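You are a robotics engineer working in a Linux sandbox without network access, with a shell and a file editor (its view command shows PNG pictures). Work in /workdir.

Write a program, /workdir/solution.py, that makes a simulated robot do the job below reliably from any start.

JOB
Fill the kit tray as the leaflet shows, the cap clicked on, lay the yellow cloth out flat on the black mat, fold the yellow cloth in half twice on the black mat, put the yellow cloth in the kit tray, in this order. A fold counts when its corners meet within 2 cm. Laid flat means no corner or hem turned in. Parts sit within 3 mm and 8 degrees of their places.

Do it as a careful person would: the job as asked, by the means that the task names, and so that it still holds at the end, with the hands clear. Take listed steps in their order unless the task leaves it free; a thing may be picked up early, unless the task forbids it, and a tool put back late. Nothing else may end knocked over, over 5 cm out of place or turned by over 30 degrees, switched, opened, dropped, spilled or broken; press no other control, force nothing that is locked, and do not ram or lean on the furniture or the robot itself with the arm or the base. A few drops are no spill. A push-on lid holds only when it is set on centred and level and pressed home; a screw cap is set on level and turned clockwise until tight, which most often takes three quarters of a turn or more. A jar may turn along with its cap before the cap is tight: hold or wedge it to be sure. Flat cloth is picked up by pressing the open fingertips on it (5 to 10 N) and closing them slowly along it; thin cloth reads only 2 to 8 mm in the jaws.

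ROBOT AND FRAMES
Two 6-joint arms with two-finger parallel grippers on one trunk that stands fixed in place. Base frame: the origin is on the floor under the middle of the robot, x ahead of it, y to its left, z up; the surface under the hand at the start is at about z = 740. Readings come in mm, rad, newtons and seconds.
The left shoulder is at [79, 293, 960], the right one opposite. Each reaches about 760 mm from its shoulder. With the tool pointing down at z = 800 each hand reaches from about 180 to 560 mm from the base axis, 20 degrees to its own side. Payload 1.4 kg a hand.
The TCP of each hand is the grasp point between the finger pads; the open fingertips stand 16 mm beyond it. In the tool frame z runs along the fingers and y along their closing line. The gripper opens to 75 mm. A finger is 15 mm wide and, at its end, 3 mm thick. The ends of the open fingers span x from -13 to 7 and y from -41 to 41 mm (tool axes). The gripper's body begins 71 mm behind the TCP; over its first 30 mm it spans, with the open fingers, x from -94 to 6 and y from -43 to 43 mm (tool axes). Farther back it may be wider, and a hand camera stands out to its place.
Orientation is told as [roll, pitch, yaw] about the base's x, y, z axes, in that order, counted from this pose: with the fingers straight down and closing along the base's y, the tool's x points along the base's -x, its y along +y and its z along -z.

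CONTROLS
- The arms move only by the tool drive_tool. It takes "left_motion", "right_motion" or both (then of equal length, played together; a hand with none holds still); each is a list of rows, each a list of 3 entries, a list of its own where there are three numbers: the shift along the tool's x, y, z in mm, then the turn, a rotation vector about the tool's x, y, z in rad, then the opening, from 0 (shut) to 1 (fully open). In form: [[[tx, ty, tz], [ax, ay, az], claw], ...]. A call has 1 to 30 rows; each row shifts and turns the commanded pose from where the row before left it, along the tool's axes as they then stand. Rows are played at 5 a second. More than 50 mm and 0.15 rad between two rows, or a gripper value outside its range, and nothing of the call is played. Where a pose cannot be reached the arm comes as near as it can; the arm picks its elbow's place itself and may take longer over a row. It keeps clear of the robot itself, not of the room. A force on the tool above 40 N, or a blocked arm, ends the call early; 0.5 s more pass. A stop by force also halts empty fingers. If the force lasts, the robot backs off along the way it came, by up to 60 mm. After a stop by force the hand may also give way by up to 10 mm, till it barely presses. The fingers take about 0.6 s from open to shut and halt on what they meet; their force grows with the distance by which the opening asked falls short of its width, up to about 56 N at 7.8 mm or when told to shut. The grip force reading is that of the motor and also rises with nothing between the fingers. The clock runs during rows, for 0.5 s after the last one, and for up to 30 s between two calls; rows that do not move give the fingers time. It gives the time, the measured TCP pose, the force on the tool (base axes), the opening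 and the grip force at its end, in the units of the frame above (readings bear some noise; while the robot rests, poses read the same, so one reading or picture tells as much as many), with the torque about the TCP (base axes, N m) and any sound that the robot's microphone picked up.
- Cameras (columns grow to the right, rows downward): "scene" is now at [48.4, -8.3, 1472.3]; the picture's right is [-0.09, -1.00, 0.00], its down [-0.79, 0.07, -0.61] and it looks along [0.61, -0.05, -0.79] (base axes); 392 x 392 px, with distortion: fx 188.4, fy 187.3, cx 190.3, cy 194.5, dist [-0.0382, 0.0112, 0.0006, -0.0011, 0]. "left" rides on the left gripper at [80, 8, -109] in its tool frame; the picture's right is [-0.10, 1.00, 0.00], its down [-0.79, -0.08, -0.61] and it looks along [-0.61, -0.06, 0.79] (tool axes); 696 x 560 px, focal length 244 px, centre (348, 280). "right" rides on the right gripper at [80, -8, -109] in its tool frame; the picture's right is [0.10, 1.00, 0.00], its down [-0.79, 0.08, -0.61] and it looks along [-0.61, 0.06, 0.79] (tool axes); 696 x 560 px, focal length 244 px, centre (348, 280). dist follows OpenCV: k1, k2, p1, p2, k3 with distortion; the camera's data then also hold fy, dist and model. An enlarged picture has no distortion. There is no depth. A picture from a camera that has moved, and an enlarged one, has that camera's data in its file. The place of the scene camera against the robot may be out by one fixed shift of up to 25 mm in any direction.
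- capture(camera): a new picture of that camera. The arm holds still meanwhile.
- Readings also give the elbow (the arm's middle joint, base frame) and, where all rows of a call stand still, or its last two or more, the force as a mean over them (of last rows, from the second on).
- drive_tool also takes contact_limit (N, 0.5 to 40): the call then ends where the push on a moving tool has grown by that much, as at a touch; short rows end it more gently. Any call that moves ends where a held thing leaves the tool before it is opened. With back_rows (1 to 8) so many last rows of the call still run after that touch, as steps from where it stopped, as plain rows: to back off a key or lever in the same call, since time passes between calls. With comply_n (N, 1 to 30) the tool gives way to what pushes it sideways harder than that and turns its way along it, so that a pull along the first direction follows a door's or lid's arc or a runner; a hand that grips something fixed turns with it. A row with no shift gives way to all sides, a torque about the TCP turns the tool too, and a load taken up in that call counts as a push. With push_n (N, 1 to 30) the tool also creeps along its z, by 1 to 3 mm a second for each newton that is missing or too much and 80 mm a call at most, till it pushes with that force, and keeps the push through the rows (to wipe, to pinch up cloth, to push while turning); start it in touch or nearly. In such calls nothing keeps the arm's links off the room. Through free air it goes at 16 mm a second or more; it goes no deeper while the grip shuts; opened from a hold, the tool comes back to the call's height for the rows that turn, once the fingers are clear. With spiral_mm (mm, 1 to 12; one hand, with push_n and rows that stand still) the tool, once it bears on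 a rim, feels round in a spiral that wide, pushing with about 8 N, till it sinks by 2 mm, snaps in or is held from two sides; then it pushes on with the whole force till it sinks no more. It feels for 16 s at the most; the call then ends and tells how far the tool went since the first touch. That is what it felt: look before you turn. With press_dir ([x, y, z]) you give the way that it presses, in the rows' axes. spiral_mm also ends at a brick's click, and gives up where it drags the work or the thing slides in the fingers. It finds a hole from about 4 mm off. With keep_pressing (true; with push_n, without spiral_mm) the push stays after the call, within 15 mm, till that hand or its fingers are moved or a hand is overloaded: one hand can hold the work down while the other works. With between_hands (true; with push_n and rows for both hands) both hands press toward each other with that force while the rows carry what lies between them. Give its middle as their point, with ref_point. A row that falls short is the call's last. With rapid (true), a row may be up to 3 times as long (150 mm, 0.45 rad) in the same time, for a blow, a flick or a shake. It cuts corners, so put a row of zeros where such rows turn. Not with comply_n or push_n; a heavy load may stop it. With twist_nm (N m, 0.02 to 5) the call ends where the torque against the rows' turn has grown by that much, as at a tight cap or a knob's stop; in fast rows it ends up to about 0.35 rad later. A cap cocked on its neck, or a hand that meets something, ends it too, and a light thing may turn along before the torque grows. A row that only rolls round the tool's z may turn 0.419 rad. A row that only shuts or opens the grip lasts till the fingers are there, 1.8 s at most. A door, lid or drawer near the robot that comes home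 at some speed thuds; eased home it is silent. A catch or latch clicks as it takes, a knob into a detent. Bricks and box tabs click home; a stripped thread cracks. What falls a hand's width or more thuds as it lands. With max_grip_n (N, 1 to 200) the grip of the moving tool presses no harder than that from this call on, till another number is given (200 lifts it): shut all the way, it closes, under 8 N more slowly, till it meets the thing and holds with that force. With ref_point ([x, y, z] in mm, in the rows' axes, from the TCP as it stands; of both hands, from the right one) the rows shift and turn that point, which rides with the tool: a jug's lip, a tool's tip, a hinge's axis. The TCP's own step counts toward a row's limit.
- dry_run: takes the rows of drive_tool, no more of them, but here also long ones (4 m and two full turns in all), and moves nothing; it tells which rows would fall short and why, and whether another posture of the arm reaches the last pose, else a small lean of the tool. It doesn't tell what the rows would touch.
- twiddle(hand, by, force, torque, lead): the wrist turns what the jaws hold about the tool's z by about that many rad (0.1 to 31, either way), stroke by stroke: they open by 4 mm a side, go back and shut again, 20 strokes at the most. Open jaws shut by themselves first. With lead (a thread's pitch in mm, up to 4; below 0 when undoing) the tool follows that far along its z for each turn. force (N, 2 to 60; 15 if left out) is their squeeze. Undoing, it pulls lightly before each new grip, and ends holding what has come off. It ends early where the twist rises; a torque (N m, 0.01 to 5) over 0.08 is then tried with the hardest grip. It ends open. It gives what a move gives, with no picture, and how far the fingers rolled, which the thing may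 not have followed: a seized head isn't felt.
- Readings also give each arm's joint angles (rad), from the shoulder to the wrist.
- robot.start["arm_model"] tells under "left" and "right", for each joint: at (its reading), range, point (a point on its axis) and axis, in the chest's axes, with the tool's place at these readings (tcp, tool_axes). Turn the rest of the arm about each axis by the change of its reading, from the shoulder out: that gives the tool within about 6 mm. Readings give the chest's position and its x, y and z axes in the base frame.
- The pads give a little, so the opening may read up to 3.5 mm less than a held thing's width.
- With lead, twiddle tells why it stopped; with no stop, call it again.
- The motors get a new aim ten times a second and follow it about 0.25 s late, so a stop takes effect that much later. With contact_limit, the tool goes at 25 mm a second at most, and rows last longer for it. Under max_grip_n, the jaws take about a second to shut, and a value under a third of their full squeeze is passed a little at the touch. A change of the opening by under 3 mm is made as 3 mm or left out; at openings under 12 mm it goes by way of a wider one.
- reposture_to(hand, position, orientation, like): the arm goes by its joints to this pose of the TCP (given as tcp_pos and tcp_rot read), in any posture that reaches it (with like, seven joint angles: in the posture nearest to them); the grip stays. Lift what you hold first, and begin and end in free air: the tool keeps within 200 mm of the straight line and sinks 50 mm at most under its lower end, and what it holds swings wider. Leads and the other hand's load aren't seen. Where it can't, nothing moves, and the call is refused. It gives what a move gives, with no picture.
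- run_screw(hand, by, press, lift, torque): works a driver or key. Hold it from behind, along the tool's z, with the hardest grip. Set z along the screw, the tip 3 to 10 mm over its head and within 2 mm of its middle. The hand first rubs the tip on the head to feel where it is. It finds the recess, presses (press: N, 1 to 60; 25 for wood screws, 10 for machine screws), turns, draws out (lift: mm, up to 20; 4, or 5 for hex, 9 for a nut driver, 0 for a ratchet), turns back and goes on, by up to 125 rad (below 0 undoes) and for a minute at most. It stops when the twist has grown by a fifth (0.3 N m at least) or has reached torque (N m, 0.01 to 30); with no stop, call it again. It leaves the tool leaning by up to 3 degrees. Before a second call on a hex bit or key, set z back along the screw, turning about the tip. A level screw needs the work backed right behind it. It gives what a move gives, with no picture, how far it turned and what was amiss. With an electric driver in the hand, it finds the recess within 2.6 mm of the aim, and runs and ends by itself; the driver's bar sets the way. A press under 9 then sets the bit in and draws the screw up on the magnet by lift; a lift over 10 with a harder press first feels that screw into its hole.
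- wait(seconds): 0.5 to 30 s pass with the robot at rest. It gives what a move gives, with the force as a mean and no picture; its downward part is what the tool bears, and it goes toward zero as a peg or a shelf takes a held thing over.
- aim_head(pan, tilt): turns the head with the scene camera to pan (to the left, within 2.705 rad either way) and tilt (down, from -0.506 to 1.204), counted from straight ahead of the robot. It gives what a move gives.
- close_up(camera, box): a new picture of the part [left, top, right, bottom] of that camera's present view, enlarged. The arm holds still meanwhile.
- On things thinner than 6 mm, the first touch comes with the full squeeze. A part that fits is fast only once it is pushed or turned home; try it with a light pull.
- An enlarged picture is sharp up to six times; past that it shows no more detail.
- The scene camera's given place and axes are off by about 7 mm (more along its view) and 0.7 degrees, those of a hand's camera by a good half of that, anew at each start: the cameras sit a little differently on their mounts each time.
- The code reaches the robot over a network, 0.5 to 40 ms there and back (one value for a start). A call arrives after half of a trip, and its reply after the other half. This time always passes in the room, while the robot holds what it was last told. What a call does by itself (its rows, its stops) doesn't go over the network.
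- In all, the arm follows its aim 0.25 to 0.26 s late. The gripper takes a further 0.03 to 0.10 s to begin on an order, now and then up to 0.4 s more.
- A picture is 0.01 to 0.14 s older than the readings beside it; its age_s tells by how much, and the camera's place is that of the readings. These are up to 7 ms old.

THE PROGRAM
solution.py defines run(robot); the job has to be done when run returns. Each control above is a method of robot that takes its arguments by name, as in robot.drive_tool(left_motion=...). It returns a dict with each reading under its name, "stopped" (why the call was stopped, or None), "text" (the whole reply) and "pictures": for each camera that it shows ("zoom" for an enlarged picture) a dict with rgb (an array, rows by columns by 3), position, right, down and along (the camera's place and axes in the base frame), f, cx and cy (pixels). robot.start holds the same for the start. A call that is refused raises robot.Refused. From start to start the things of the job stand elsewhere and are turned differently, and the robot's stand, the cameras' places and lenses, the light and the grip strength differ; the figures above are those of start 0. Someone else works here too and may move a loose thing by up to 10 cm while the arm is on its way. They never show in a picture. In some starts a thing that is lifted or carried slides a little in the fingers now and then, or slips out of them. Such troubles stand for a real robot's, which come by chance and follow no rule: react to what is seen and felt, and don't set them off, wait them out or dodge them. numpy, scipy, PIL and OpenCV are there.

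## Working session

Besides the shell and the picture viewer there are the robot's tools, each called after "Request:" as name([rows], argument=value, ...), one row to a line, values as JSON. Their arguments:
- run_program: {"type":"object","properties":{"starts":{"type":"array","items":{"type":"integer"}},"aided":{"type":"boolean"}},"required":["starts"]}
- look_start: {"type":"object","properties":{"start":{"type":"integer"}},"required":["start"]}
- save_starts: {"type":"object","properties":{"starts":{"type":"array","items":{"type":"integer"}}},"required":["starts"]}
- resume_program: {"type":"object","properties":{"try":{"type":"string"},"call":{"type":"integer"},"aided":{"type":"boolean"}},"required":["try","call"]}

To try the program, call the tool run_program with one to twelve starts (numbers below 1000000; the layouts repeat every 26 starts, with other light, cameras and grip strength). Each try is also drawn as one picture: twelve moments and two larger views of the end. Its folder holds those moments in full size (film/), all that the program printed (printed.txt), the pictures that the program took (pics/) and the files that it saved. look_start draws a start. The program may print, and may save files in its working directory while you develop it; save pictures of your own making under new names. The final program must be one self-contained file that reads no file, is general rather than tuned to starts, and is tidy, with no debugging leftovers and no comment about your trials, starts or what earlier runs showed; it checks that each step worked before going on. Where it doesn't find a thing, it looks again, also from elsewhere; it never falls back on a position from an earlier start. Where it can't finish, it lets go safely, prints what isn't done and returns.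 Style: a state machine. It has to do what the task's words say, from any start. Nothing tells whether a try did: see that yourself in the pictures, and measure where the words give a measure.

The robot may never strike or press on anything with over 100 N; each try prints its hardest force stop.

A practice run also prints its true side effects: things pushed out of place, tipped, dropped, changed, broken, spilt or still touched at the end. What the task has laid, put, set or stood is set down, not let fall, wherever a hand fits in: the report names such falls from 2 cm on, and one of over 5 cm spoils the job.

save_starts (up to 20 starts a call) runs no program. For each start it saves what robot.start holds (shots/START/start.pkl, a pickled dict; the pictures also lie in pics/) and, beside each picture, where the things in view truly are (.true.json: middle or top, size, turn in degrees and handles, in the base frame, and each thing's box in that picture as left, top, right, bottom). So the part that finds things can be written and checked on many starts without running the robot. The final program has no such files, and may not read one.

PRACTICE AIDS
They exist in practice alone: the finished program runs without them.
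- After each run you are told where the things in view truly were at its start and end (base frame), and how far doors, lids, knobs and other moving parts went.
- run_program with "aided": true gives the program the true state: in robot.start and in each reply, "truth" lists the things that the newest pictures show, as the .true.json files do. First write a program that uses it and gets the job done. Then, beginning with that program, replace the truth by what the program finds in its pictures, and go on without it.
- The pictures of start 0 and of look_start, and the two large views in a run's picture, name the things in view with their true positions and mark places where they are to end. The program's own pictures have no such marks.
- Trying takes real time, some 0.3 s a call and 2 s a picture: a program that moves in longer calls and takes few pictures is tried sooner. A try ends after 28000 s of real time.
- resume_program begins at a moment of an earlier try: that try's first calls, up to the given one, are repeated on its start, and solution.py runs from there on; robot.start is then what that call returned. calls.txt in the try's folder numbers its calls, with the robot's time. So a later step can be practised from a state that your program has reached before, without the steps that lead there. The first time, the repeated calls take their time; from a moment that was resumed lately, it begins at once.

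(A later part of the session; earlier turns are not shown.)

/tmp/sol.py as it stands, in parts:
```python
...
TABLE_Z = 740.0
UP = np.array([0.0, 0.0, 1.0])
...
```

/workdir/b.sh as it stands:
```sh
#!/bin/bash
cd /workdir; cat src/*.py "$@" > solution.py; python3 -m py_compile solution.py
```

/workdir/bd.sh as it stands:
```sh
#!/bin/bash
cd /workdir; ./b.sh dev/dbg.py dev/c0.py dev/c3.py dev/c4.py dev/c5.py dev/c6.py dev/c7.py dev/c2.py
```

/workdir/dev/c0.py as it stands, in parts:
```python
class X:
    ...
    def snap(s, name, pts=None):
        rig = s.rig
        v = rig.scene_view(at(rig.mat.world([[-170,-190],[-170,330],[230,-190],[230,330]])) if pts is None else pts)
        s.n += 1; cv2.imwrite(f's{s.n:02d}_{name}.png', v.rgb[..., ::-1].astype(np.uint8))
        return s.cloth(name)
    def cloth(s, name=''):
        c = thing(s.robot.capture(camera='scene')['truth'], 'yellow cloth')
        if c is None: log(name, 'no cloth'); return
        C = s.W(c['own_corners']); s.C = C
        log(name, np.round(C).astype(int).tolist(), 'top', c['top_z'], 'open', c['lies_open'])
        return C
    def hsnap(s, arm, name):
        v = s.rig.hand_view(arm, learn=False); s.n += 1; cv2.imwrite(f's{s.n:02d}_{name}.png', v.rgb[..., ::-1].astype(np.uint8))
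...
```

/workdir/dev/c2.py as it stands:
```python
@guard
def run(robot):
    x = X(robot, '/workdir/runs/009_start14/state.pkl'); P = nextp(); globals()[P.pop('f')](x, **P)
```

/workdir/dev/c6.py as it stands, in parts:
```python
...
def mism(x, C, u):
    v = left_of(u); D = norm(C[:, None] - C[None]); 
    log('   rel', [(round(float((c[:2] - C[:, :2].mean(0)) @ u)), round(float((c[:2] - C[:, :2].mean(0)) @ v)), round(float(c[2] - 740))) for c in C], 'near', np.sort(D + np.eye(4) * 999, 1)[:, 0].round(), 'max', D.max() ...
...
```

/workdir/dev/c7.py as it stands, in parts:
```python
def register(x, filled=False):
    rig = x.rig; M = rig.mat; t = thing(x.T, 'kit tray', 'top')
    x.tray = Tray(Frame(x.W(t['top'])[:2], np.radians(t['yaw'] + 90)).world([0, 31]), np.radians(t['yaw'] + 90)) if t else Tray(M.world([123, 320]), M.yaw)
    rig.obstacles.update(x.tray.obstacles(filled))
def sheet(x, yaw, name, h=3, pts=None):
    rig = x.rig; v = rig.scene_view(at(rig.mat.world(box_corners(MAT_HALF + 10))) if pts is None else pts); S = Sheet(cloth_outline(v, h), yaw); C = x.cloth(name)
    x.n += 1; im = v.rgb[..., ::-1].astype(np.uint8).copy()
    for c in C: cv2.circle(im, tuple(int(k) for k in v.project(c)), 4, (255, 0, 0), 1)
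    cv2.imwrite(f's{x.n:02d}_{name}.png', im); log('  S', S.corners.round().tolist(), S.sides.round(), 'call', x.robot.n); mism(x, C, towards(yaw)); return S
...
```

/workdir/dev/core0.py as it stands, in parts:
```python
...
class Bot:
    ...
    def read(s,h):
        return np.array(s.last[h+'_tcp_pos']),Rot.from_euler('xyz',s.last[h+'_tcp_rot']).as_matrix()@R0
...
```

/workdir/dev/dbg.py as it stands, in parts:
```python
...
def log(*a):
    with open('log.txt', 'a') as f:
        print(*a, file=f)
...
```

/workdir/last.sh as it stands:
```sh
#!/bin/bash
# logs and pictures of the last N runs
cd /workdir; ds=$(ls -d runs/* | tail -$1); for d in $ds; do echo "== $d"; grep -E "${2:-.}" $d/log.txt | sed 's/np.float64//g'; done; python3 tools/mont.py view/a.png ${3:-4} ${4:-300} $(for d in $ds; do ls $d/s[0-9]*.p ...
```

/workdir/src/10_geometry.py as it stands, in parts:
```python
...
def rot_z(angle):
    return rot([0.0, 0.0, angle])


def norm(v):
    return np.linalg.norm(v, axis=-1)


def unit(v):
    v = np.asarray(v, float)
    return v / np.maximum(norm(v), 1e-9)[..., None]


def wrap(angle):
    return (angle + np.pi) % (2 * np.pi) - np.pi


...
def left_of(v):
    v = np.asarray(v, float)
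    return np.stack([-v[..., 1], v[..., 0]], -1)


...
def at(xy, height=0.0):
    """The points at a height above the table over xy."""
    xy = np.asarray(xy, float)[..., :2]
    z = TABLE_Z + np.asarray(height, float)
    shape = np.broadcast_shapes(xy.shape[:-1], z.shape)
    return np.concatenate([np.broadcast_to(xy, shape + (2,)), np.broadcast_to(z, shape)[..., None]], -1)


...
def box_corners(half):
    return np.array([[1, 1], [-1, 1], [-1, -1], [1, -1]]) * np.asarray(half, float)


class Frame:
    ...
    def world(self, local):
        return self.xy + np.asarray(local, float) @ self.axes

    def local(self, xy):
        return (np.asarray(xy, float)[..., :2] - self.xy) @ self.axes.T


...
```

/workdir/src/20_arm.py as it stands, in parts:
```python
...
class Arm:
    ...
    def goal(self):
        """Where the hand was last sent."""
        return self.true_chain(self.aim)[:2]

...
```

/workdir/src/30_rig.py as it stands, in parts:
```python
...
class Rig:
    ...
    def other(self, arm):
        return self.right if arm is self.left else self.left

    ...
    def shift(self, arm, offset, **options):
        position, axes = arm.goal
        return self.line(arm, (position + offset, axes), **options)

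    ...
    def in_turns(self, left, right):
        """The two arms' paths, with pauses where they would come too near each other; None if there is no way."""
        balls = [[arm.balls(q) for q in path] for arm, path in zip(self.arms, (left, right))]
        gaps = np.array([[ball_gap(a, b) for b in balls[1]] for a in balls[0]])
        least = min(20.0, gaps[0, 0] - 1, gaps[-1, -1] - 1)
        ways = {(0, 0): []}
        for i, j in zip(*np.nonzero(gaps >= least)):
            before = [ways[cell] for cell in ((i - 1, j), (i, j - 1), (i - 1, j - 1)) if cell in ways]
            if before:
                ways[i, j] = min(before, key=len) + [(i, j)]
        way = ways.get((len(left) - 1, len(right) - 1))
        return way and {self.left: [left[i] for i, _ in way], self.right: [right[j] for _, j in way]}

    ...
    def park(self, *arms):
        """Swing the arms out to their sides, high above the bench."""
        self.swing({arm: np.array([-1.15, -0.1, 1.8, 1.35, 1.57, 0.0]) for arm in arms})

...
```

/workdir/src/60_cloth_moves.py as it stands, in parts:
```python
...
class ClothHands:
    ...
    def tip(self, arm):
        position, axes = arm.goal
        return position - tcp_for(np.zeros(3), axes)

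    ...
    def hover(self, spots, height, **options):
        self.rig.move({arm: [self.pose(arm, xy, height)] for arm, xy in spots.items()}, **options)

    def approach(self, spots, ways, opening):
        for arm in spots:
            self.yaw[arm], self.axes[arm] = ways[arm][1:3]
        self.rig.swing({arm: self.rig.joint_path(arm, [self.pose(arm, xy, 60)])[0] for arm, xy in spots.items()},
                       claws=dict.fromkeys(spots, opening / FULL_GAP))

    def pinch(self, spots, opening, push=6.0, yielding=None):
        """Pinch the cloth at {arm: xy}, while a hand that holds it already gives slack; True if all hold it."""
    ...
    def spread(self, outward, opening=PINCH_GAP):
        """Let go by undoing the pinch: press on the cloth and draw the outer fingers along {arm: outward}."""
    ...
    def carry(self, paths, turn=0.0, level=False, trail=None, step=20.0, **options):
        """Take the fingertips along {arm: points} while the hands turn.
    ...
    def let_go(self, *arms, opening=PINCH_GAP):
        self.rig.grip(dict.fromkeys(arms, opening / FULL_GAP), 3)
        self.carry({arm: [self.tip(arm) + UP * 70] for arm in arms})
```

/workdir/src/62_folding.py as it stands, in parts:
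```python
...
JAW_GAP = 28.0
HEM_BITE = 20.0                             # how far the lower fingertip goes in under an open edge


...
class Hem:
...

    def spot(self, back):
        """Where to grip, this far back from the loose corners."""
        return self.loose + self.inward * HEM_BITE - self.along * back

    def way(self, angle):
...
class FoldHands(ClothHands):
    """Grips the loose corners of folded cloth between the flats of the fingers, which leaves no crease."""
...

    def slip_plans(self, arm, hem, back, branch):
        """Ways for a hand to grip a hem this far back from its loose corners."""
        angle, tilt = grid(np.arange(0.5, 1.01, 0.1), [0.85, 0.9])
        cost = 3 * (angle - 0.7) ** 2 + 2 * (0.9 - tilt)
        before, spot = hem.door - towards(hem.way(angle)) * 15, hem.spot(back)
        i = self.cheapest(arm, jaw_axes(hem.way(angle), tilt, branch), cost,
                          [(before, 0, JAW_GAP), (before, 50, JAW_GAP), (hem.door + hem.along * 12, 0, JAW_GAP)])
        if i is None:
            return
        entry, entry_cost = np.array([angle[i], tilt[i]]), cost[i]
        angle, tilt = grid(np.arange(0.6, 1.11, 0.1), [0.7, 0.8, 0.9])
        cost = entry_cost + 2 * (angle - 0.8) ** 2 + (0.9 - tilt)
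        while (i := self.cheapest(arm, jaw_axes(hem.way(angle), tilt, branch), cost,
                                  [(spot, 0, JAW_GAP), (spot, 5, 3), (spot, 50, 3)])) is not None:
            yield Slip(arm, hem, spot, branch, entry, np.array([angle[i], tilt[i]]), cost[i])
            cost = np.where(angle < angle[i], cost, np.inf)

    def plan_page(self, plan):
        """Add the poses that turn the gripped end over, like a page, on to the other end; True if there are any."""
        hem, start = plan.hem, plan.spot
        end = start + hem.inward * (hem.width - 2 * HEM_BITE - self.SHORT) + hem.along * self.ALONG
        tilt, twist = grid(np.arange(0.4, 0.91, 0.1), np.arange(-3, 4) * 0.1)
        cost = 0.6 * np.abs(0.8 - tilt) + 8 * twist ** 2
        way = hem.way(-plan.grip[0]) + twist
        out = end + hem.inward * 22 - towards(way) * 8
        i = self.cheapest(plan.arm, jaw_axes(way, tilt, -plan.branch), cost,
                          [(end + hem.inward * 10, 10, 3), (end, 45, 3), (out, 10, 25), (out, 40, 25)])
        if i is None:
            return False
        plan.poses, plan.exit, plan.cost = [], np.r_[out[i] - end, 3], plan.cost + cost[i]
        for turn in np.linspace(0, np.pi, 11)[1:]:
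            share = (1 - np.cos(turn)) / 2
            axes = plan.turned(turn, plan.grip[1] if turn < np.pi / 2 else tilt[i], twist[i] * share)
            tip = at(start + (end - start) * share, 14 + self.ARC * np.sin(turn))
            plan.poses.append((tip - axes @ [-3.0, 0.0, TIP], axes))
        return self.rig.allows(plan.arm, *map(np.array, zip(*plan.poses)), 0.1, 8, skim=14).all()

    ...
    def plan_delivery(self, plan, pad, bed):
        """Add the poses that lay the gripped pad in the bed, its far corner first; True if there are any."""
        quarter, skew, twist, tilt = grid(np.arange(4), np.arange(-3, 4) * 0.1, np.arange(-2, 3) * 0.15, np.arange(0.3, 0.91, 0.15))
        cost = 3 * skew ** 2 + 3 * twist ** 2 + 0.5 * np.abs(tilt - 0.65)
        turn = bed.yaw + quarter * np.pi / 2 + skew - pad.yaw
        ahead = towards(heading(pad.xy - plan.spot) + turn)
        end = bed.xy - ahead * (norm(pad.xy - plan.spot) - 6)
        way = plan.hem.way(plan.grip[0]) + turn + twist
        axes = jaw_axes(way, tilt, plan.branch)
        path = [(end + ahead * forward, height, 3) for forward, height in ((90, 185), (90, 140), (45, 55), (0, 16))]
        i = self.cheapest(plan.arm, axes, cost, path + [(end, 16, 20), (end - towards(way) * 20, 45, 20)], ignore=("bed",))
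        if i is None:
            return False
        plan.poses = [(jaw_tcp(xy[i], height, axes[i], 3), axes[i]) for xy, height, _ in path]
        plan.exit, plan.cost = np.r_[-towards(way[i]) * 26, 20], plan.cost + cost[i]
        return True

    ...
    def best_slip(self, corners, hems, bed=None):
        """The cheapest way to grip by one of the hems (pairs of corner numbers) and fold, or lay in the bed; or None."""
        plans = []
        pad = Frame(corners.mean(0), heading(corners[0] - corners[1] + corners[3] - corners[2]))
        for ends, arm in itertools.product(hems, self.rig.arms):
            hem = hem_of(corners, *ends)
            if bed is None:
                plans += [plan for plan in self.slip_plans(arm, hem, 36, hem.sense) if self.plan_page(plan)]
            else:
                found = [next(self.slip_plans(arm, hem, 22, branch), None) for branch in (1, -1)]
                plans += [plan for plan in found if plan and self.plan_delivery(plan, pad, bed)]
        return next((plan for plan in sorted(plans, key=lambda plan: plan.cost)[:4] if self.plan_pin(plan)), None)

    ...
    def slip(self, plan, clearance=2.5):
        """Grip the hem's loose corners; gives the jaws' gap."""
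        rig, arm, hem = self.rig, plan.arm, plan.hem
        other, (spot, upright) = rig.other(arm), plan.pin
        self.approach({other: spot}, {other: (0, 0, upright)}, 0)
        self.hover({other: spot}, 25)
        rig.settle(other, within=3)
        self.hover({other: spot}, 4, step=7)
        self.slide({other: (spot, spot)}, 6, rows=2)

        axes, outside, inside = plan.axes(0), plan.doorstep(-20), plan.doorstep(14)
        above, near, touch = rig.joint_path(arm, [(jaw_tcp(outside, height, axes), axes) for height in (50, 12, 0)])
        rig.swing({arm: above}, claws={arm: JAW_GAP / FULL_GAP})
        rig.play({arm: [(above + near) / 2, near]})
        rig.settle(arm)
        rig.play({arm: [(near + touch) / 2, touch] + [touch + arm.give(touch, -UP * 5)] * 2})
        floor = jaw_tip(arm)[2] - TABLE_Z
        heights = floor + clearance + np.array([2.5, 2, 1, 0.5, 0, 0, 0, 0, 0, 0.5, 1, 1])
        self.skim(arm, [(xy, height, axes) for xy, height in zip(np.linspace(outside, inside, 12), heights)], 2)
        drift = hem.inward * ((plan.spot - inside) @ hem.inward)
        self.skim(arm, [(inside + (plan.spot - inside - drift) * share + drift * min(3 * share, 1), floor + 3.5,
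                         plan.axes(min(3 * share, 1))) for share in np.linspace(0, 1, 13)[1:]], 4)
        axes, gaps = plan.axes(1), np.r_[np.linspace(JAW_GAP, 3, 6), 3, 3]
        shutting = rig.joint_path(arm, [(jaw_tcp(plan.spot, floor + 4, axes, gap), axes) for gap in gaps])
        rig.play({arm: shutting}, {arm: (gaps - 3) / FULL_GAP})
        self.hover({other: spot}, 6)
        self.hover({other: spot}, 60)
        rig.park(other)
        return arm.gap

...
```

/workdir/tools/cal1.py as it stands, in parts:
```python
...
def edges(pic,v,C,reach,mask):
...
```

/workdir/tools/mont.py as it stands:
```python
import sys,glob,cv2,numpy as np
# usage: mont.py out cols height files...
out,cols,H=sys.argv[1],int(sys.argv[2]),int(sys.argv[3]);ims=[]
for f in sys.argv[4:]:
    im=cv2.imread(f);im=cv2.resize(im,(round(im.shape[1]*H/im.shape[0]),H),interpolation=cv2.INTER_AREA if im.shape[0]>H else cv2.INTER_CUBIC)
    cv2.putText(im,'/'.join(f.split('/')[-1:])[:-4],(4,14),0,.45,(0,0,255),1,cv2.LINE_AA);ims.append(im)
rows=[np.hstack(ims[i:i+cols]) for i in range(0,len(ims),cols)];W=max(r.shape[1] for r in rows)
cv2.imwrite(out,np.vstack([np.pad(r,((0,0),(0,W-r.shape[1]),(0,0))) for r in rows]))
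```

Request:
resume_program(try="runs/105_start14", call=430, aided=true)

```text
start 14: the program ran to its end; ended at 771 s after 36 calls; force stops 0; side effects: care cloth is still touched; picture: runs/110_start14/film.png
truly, at the start (base frame, mm): screen spray middle [640.0, -219.0, 784.0], turned -47.0 degrees; dust brush middle [585.0, -173.0, 776.0], turned 101.0 degrees; swab tube middle [591.0, -88.0, 773.0], turned 122.0 degrees; spray cap middle [489.0, -113.0, 753.0], turned 57.0 degrees; yellow cloth middle [362.0, 198.0, 759.0], its own corners [[320.0, 298.0, 741.0], [368.0, 220.0, 741.0], [449.0, 172.0, 757.0], [278.0, 156.0, 741.0]], 30% lying open; black mat top [422.0, -135.0, 740.0], turned -90.0 degrees; kit tray top [545.0, 154.0, 744.0], turned -90.0 degrees; kit tray middle [545.0, 185.0, 755.0], turned -90.0 degrees; thumb nut middle [555.0, -355.0, 745.0], turned -90.0 degrees; thumb nut middle [607.0, -355.0, 745.0], turned -90.0 degrees; face plate middle [635.0, -470.0, 755.0], turned -90.0 degrees; panel rest middle [635.0, -470.0, 746.0], turned -90.0 degrees
truly, at the end (base frame, mm): screen spray middle [370.0, -478.0, 784.0], turned -85.0 degrees; dust brush middle [298.0, -479.0, 776.0], turned 49.0 degrees; swab tube middle [359.0, -549.0, 773.0], turned 61.0 degrees; spray cap middle [300.0, -551.0, 753.0], turned -3.0 degrees; yellow cloth middle [388.0, -61.0, 747.0], its own corners [[452.0, -7.0, 743.0], [452.0, -16.0, 751.0], [453.0, -16.0, 749.0], [455.0, -17.0, 750.0]], 25% lying open; black mat top [422.0, -135.0, 740.0], turned -90.0 degrees; kit tray top [553.0, 162.0, 744.0], turned -89.0 degrees; kit tray middle [552.0, 193.0, 755.0], turned -89.0 degrees; thumb nut middle [555.0, -355.0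, 745.0], turned -90.0 degrees; thumb nut middle [607.0, -355.0, 745.0], turned -90.0 degrees; thumb nut middle [659.0, -355.0, 745.0], turned -90.0 degrees; care kit leaflet middle [855.0, 77.0, 873.0], turned -81.0 degrees
```

```bash
cd /workdir; ./last.sh 2 "gap|from tip|rel|CRASH|pla|bed|Error" 7 250
```

```text
== runs/109_start14
   rel [(-6, 10, 7), (-4, 2, 8), (6, -8, 1), (4, -4, 8)] near [8. 8. 8. 8.] max 22.0
place 0.39196717866243247 [420. -52.] -0.21281173122019847 0.07999999999999993 23.7937753200531
   rel [(-4, 10, 7), (-3, 1, 9), (4, -8, 1), (3, -4, 7)] near [9. 8. 7. 7.] max 20.0
place got [415.49 -49.01] -0.21180044948809404
plan left -1 [365.  26.] [494.  -1.] [0.7 0.9] [0.8 0.9] 0.08 pin 65.0
gap 4.4
  from tip [[15.0, 14.0, 11.0], [13.0, 9.0, 10.0], [21.0, -1.0, -8.0], [18.0, 3.0, -0.0]]
   rel [(2, 16, 27), (6, 17, 26), (-20, -51, 10), (12, 19, 16)] near [ 5.  5. 72. 11.] max 77.0
   rel [(0, 15, 6), (0, 9, 9), (-20, -43, 9), (20, 20, 11)] near [ 7.  7. 56. 20.] max 75.0
bed [[92.0, -51.0], [-47.0, 92.0], [-60.0, -97.0], [90.0, -47.0]]
== runs/110_start14
   rel [(-6, 10, 7), (-4, 2, 8), (6, -8, 1), (4, -4, 8)] near [8. 8. 8. 8.] max 22.0
place 0.46546880391000434 [390. -37.] -0.21281173122019847 0.06999999999999997 4.86953592300415
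   rel [(-4, 10, 7), (-3, 1, 9), (4, -8, 1), (2, -4, 7)] near [9. 7. 7. 7.] max 20.0
place got [390.7  -37.15] -0.2264828715696642
plan right -1 [ 439. -112.] [470.  10.] [0.7 0.9] [0.6 0.9] 0.13 pin 65.0
CRASH                    ~~~~~~~~~~~~~~~~~~~~~^^^^^^^^
    log('gap', H.slip(plan, 2.2)); C = x.cloth('gripped'); log('  from tip', (C - jaw_tip(a)).round().tolist()); x.hsnap(a, 'gripped')
```

View /workdir/view/a.png

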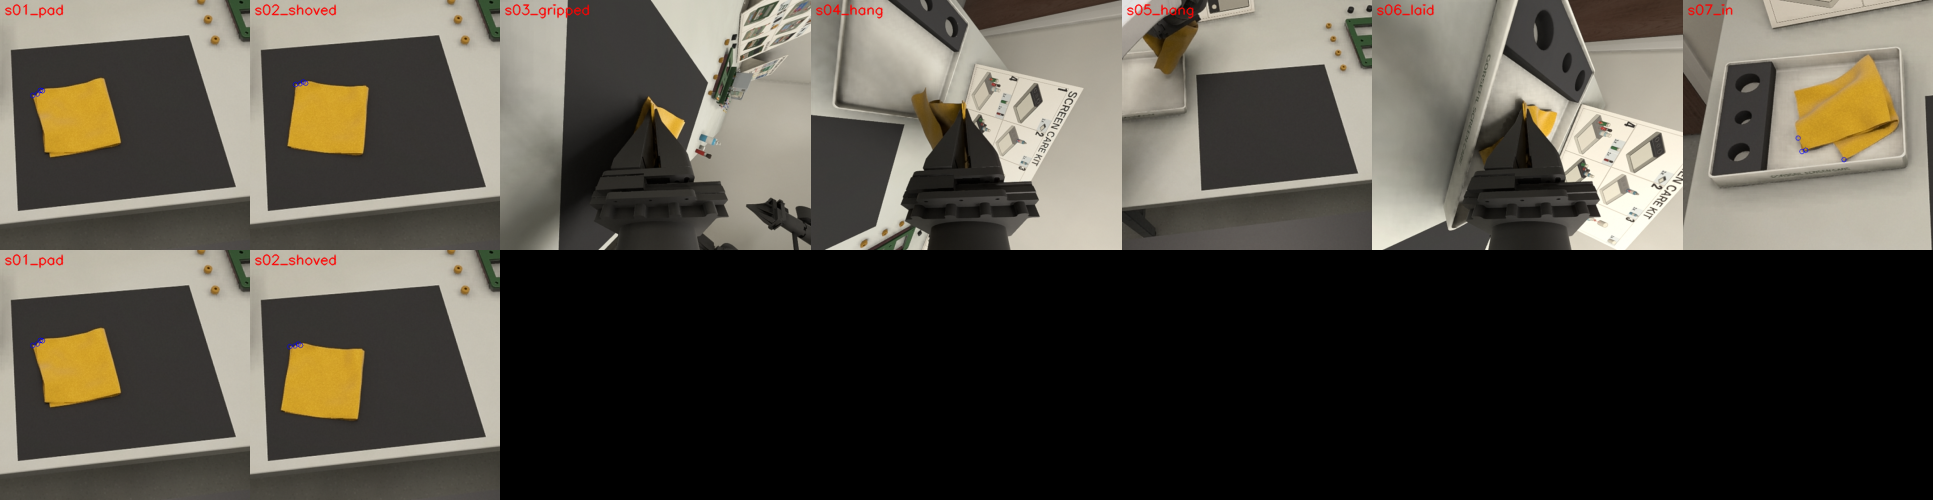

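```bash
cd /workdir; tail -4 runs/110_start14/log.txt | cut -c1-150; tail -12 runs/110_start14/spy.txt | cut -c1-260; cat >> dev/c7.py <<'E'
def top(x, back=28, op=60, push=8, diag=False, rel='spread', edge=2):
    rig = x.rig; H = x.H = FoldHands(rig); register(x, False); S = sheet(x, 0, 'pad', 5); a = rig.left; rig.obstacles = {}
    n = unit(S.corners[2] - S.corners[0]) if diag else -left_of(unit(S.edges[edge])); p = S.centre + n * back
    plan = H.plan({a: p}, {a: n}); H.approach({a: p}, plan[1], op); H.pinch({a: p}, op, push); log('gap', a.gap, H.yaw[a])
    bed = x.tray.bed; turn = wrap(bed.yaw - S.frame.yaw); u = rot_z(turn)[:2, :2] @ n; end = bed.xy + u * (back - (op / 2 - 5 if rel == 'spread' else 0)); L = (88 if diag else 63) + back - op / 2 + 20
    P = lambda k, h: at(end - u * k, h)
    H.carry({a: [H.tip(a) + UP * (L + 50), P(L, L + 50)]}, turn); mism(x, x.cloth('hang'), u); x.hsnap(a, 'hang'); x.snap('hang')
    H.carry({a: [P(L, L + 10), P(L * .35, L * .35), P(0, 16)]}, level=True); x.hsnap(a, 'laid'); mism(x, x.cloth('laid'), u)
    global TABLE_Z; TABLE_Z += 6
    if rel == 'spread': H.spread({a: u}, op - 10)
    else: H.let_go(a, opening=30)
    TABLE_Z -= 6; rig.shift(a, UP * 70); rig.park(a)
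    S = sheet(x, 0, 'in', 9, at(x.tray.world(box_corners([120, 150])))); log('bed', x.tray.bed.local(S.corners).round().tolist())
E
cat > dev/queue.txt <<'E'
f='top', back=25, op=60
f='top', back=35, op=60, diag=True
f='top', back=25, op=60, edge=1
E
./bd.sh
```

```text
  File "solution.py", line 673, in swing
    raise Trouble("the arms are in each other's way")
<run_path>.Trouble: the arms are in each other's way

25 756.6 drive_tool {'right_motion': 2, 'contact_limit': 16}  right joints allow a turn about the tool's z of: [2.793, -1.396] [[421.9, -145.7, 760.7], 27.9, [9.8, -0.6, -3.8]]
26 757.5 drive_tool {'right_motion': 2, 'contact_limit': 16}  right joints allow a turn about the tool's z of: [2.793, -1.396] [[419.6, -140.6, 760.9], 27.9, [9.3, -1.1, -3.5]]
27 758.5 drive_tool {'right_motion': 2, 'contact_limit': 16}  right joints allow a turn about the tool's z of: [2.793, -1.396] [[417.8, -135.2, 760.6], 27.9, [4.6, -0.5, -2.4]]
28 759.4 drive_tool {'right_motion': 2, 'contact_limit': 16}  right joints allow a turn about the tool's z of: [2.618, -1.396] [[415.4, -129.9, 760.7], 27.9, [8.6, -0.6, -2.0]]
29 760.3 drive_tool {'right_motion': 2, 'contact_limit': 16}  right joints allow a turn about the tool's z of: [2.618, -1.396] [[412.6, -124.0, 761.5], 27.9, [6.2, -0.6, -2.4]]
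30 761.3 drive_tool {'right_motion': 2, 'contact_limit': 16}  right joints allow a turn about the tool's z of: [2.618, -1.571] [[409.1, -118.0, 761.2], 27.9, [8.1, -0.6, -3.3]]
31 763.2 drive_tool {'right_motion': 4, 'contact_limit': 16}  right joints allow a turn about the tool's z of: [2.443, -1.745] [[432.9, -90.7, 761.0], 27.9, [3.7, -0.3, -0.4]]
32 765.0 drive_tool {'right_motion': 4, 'contact_limit': 16}  right joints allow a turn about the tool's z of: [2.269, -1.745] [[437.0, -60.8, 762.6], 27.9, [-7.2, -1.8, 2.7]]
33 766.8 drive_tool {'right_motion': 4, 'contact_limit': 16}  right joints allow a turn about the tool's z of: [2.269, -1.92] [[445.5, -29.0, 762.1], 27.9, [-6.6, -1.9, 1.3]]
34 769.0 drive_tool {'right_motion': 8}  right joints allow a turn about the tool's z of: [2.269, -1.92] [[445.7, -33.6, 758.6], 3.7, [-5.5, -1.0, 3.4]]
35 769.9 drive_tool {'left_motion': 2}  left joints allow a turn about the tool's z of: [1.047, -3.142] [[371.5, -104.3, 761.0], 0.0, [-0.5, 0.1, -2.8]]
36 770.8 drive_tool {'left_motion': 3}  left hand out of reach, approached as far as the arm can: row 2 (row 2: the arm would meet the other arm; short by 5.0 mm and 0.0 rad) | left joints allow a turn about the tool's z of: [1.047, 0.0] [[368.7, -100.6, 787.6
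```

Request:
resume_program(try="runs/105_start14", call=430, aided=true)

```text
start 14: the program ran to its end; ended at 751 s after 29 calls; force stops 0; side effects: none; picture: runs/111_start14/film.png
truly, at the start (base frame, mm): screen spray middle [640.0, -219.0, 784.0], turned -47.0 degrees; dust brush middle [585.0, -173.0, 776.0], turned 101.0 degrees; swab tube middle [591.0, -88.0, 773.0], turned 122.0 degrees; spray cap middle [489.0, -113.0, 753.0], turned 57.0 degrees; yellow cloth middle [362.0, 198.0, 759.0], its own corners [[320.0, 298.0, 741.0], [368.0, 220.0, 741.0], [449.0, 172.0, 757.0], [278.0, 156.0, 741.0]], 30% lying open; black mat top [422.0, -135.0, 740.0], turned -90.0 degrees; kit tray top [545.0, 154.0, 744.0], turned -90.0 degrees; kit tray middle [545.0, 185.0, 755.0], turned -90.0 degrees; thumb nut middle [555.0, -355.0, 745.0], turned -90.0 degrees; thumb nut middle [607.0, -355.0, 745.0], turned -90.0 degrees; face plate middle [635.0, -470.0, 755.0], turned -90.0 degrees; panel rest middle [635.0, -470.0, 746.0], turned -90.0 degrees
truly, at the end (base frame, mm): screen spray middle [370.0, -478.0, 784.0], turned -85.0 degrees; dust brush middle [298.0, -479.0, 776.0], turned 49.0 degrees; swab tube middle [359.0, -549.0, 773.0], turned 61.0 degrees; spray cap middle [300.0, -551.0, 753.0], turned -3.0 degrees; yellow cloth middle [557.0, 180.0, 751.0], its own corners [[608.0, 252.0, 753.0], [605.0, 232.0, 755.0], [613.0, 218.0, 745.0], [610.0, 247.0, 752.0]], 26% lying open; black mat top [422.0, -135.0, 740.0], turned -90.0 degrees; kit tray top [553.0, 162.0, 744.0], turned -89.0 degrees
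```

Request:
resume_program(try="runs/105_start14", call=430, aided=true)

```text
start 14: the program ran to its end; ended at 751 s after 29 calls; force stops 0; side effects: none; picture: runs/112_start14/film.png
truly, at the start (base frame, mm): screen spray middle [640.0, -219.0, 784.0], turned -47.0 degrees; dust brush middle [585.0, -173.0, 776.0], turned 101.0 degrees; swab tube middle [591.0, -88.0, 773.0], turned 122.0 degrees; spray cap middle [489.0, -113.0, 753.0], turned 57.0 degrees; yellow cloth middle [362.0, 198.0, 759.0], its own corners [[320.0, 298.0, 741.0], [368.0, 220.0, 741.0], [449.0, 172.0, 757.0], [278.0, 156.0, 741.0]], 30% lying open; black mat top [422.0, -135.0, 740.0], turned -90.0 degrees; kit tray top [545.0, 154.0, 744.0], turned -90.0 degrees; kit tray middle [545.0, 185.0, 755.0], turned -90.0 degrees; thumb nut middle [555.0, -355.0, 745.0], turned -90.0 degrees; thumb nut middle [607.0, -355.0, 745.0], turned -90.0 degrees; face plate middle [635.0, -470.0, 755.0], turned -90.0 degrees; panel rest middle [635.0, -470.0, 746.0], turned -90.0 degrees
truly, at the end (base frame, mm): screen spray middle [370.0, -478.0, 784.0], turned -85.0 degrees; dust brush middle [298.0, -479.0, 776.0], turned 49.0 degrees; swab tube middle [359.0, -549.0, 773.0], turned 61.0 degrees; spray cap middle [300.0, -551.0, 753.0], turned -3.0 degrees; yellow cloth middle [550.0, 150.0, 751.0], its own corners [[592.0, 217.0, 761.0], [598.0, 207.0, 760.0], [620.0, 195.0, 746.0], [608.0, 185.0, 757.0]], 26% lying open; black mat top [422.0, -135.0, 740.0], turned -90.0 degrees; kit tray top [553.0, 162.0, 744.0], turned -89.0 degrees
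```

```bash
cd /workdir; ./last.sh 2 "gap|from tip|rel |CRASH|pla|bed|Error|Trouble" 5 280
```

```text
== runs/111_start14
   rel [(-6, 10, 7), (-4, 2, 8), (6, -8, 1), (4, -4, 8)] near [8. 8. 8. 8.] max 22.0
gap 6.4 0.10983992428560674
   rel [(-17, 2, 66), (-8, -4, 86), (16, 0, 50), (9, 2, 59)] near [23. 23. 12. 12.] max 44.0
   rel [(-14, 1, 14), (5, -5, 13), (19, 1, 5), (-9, 3, 12)] near [ 6. 16. 16.  6.] max 34.0
   rel [(-1, 15, 13), (-4, -5, 15), (4, -19, 5), (1, 10, 12)] near [ 5. 16. 19.  5.] max 35.0
bed [[58.0, 89.0], [-61.0, 71.0], [-57.0, -50.0], [78.0, -33.0]]
== runs/112_start14
   rel [(-6, 10, 7), (-4, 2, 8), (6, -8, 1), (4, -4, 8)] near [8. 8. 8. 8.] max 22.0
gap 3.1 -0.6912406206655054
   rel [(-11, -15, 71), (-16, -6, 81), (19, 15, 56), (8, 6, 63)] near [14. 14. 16. 16.] max 48.0
   rel [(-1, -21, 20), (3, -12, 23), (-9, 19, 8), (6, 14, 17)] near [10. 10. 18. 18.] max 42.0
   rel [(-12, 16, 21), (-6, 6, 20), (16, -6, 6), (4, -16, 17)] near [12. 12. 19. 19.] max 39.0
bed [[66.0, 53.0], [-70.0, 53.0], [-67.0, -64.0], [58.0, -77.0]]
```

View /workdir/view/a.png

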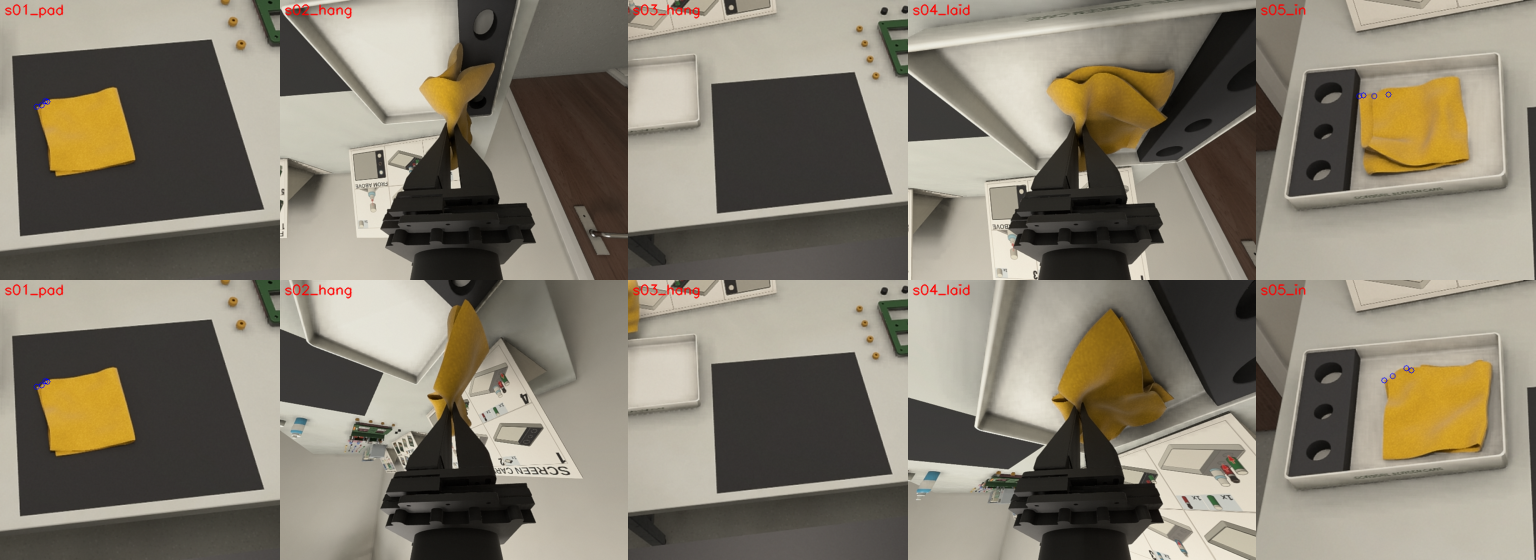

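```bash
cd /workdir; python3 - <<'E'
p='src/62_folding.py'; s=open(p).read()
s=s.replace('''HEM_BITE = 20.0                             # how far the lower fingertip goes in under an open edge
''','''STRIP_BITE = np.array([20.0, 36.0])         # the lower fingertip's aim: in from the hem, back from its loose corners
PAD_BITE = np.array([31.0, 24.0])
''')
s=s.replace('''    def spot(self, back):
        """Where to grip, this far back from the loose corners."""
        return self.loose + self.inward * HEM_BITE - self.along * back
''','''    def spot(self, bite):
        return self.loose + self.inward * bite[0] - self.along * bite[1]
''')
s=s.replace("def slip_plans(self, arm, hem, back, branch):","def slip_plans(self, arm, hem, bite, branch):").replace("hem.spot(back)","hem.spot(bite)").replace('"""Ways for a hand to grip a hem this far back from its loose corners."""','"""Ways for a hand to grip a hem near its loose corners."""')
s=s.replace("2 * HEM_BITE","2 * STRIP_BITE[0]").replace("hem, 36, hem.sense","hem, STRIP_BITE, hem.sense").replace("hem, 22, branch","hem, PAD_BITE, branch")
s=s.replace('''        self.hover({other: spot}, 60)
        rig.park(other)''','''        rig.shift(other, unit(np.r_[unit(other.goal[0] - arm.goal[0] - 150 * (upright - axes)[:, 2])[:2], 1]) * 60)
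        rig.park(other)''')
s=s.replace("((90, 185), (90, 140), (45, 55), (0, 16))","((75, 185), (75, 135), (35, 55), (0, 16))").replace("(norm(pad.xy - plan.spot) - 6)","(norm(pad.xy - plan.spot) - 2)")
open(p,'w').write(s)
p='src/30_rig.py'; s=open(p).read()
s=s.replace("least = min(20.0, gaps[0, 0] - 1, gaps[-1, -1] - 1)","least = min(20.0, gaps[0, 0] - 3, gaps[-1, -1] - 3)")
open(p,'w').write(s)
E
cat > dev/queue.txt <<'E'
f='deliver', hems=((1,0),)
f='deliver', hems=((3,0),)
E
./bd.sh
```

```text
(no output)
```

Request:
resume_program(try="runs/105_start14", call=430, aided=true)

```text
start 14: the program ran to its end; ended at 815 s after 56 calls; force stops 0; side effects: none; picture: runs/113_start14/film.png
truly, at the start (base frame, mm): screen spray middle [640.0, -219.0, 784.0], turned -47.0 degrees; dust brush middle [585.0, -173.0, 776.0], turned 101.0 degrees; swab tube middle [591.0, -88.0, 773.0], turned 122.0 degrees; spray cap middle [489.0, -113.0, 753.0], turned 57.0 degrees; yellow cloth middle [362.0, 198.0, 759.0], its own corners [[320.0, 298.0, 741.0], [368.0, 220.0, 741.0], [449.0, 172.0, 757.0], [278.0, 156.0, 741.0]], 30% lying open; black mat top [422.0, -135.0, 740.0], turned -90.0 degrees; kit tray top [545.0, 154.0, 744.0], turned -90.0 degrees; kit tray middle [545.0, 185.0, 755.0], turned -90.0 degrees; thumb nut middle [555.0, -355.0, 745.0], turned -90.0 degrees; thumb nut middle [607.0, -355.0, 745.0], turned -90.0 degrees; face plate middle [635.0, -470.0, 755.0], turned -90.0 degrees; panel rest middle [635.0, -470.0, 746.0], turned -90.0 degrees
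truly, at the end (base frame, mm): screen spray middle [370.0, -478.0, 784.0], turned -85.0 degrees; dust brush middle [298.0, -479.0, 776.0], turned 49.0 degrees; swab tube middle [359.0, -549.0, 773.0], turned 61.0 degrees; spray cap middle [300.0, -551.0, 753.0], turned -3.0 degrees; yellow cloth middle [562.0, 146.0, 756.0], its own corners [[516.0, 221.0, 749.0], [520.0, 215.0, 752.0], [601.0, 211.0, 745.0], [521.0, 217.0, 747.0]], 23% lying open; black mat top [422.0, -135.0, 740.0], turned -90.0 degrees; kit tray top [553.0, 162.0, 744.0], turned -89.0 degrees
```

Request:
resume_program(try="runs/105_start14", call=430, aided=true)

```text
start 14: the program ran to its end; ended at 801 s after 54 calls; force stops 0; side effects: none; picture: runs/114_start14/film.png
truly, at the start (base frame, mm): screen spray middle [640.0, -219.0, 784.0], turned -47.0 degrees; dust brush middle [585.0, -173.0, 776.0], turned 101.0 degrees; swab tube middle [591.0, -88.0, 773.0], turned 122.0 degrees; spray cap middle [489.0, -113.0, 753.0], turned 57.0 degrees; yellow cloth middle [362.0, 198.0, 759.0], its own corners [[320.0, 298.0, 741.0], [368.0, 220.0, 741.0], [449.0, 172.0, 757.0], [278.0, 156.0, 741.0]], 30% lying open; black mat top [422.0, -135.0, 740.0], turned -90.0 degrees; kit tray top [545.0, 154.0, 744.0], turned -90.0 degrees; kit tray middle [545.0, 185.0, 755.0], turned -90.0 degrees; thumb nut middle [555.0, -355.0, 745.0], turned -90.0 degrees; thumb nut middle [607.0, -355.0, 745.0], turned -90.0 degrees; face plate middle [635.0, -470.0, 755.0], turned -90.0 degrees; panel rest middle [635.0, -470.0, 746.0], turned -90.0 degrees
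truly, at the end (base frame, mm): screen spray middle [370.0, -478.0, 784.0], turned -85.0 degrees; dust brush middle [298.0, -479.0, 776.0], turned 49.0 degrees; swab tube middle [359.0, -549.0, 773.0], turned 61.0 degrees; spray cap middle [300.0, -551.0, 753.0], turned -3.0 degrees; yellow cloth middle [551.0, 166.0, 752.0], its own corners [[627.0, 122.0, 758.0], [616.0, 120.0, 762.0], [615.0, 118.0, 750.0], [616.0, 118.0, 761.0]], 26% lying open; black mat top [422.0, -135.0, 740.0], turned -90.0 degrees; kit tray top [553.0, 162.0, 744.0], turned -89.0 degrees
```

```bash
cd /workdir; ./last.sh 2 "gap|from tip|rel |CRASH|pla|bed|Error|Trouble" 7 250
```

```text
== runs/113_start14
   rel [(-6, 10, 7), (-4, 2, 8), (6, -8, 1), (4, -4, 8)] near [8. 8. 8. 8.] max 22.0
place 0.391735556986551 [420. -52.] -0.21304286570607683 0.07999999999999993 21.551093578338623
   rel [(-4, 10, 7), (-3, 2, 9), (4, -8, 1), (3, -4, 7)] near [8. 8. 7. 7.] max 20.0
place got [415.53 -48.58] -0.21154289796043413
plan left -1 [365.  26.] [494.  -0.] [0.7 0.9] [0.8 0.9] 0.08 pin 65.0
gap 3.9
  from tip [[14.0, 6.0, 4.0], [3.0, 5.0, 9.0], [20.0, -10.0, -9.0], [14.0, -5.0, -6.0]]
   rel [(-23, 3, 19), (-22, -5, 24), (61, 0, 5), (-16, 3, 10)] near [ 9.  9. 77. 11.] max 85.0
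   rel [(-24, 5, 9), (-20, -1, 12), (62, -5, 5), (-18, 1, 7)] near [ 7.  5. 80.  5.] max 86.0
bed [[100.0, 16.0], [-26.0, 54.0], [-53.0, -39.0], [40.0, -103.0]]
== runs/114_start14
   rel [(-6, 10, 7), (-4, 2, 8), (6, -8, 1), (4, -4, 8)] near [8. 8. 8. 8.] max 22.0
place 0.4487465811619983 [405. -52.] -0.37281173122019845 0.04999999999999993 4.21889853477478
   rel [(-4, 10, 8), (-2, 1, 9), (4, -7, 1), (3, -4, 8)] near [9. 7. 8. 7.] max 19.0
place got [402.79 -50.91] -0.34486046126654024
plan right -1 [ 442. -132.] [487. -13.] [0.7 0.9] [0.8 0.9] 0.05 pin 65.0
gap 5.2
  from tip [[22.0, 18.0, 3.0], [21.0, 8.0, 11.0], [19.0, 4.0, 8.0], [23.0, 7.0, 9.0]]
   rel [(8, 1, 19), (0, 0, 28), (-6, 1, 26), (-2, -2, 27)] near [12.  3.  5.  3.] max 16.0
   rel [(8, 2, 18), (-2, 0, 22), (-4, -2, 10), (-2, -2, 21)] near [12.  2. 11.  2.] max 15.0
bed [[49.0, 84.0], [-68.0, 61.0], [-55.0, -60.0], [70.0, -45.0]]
```

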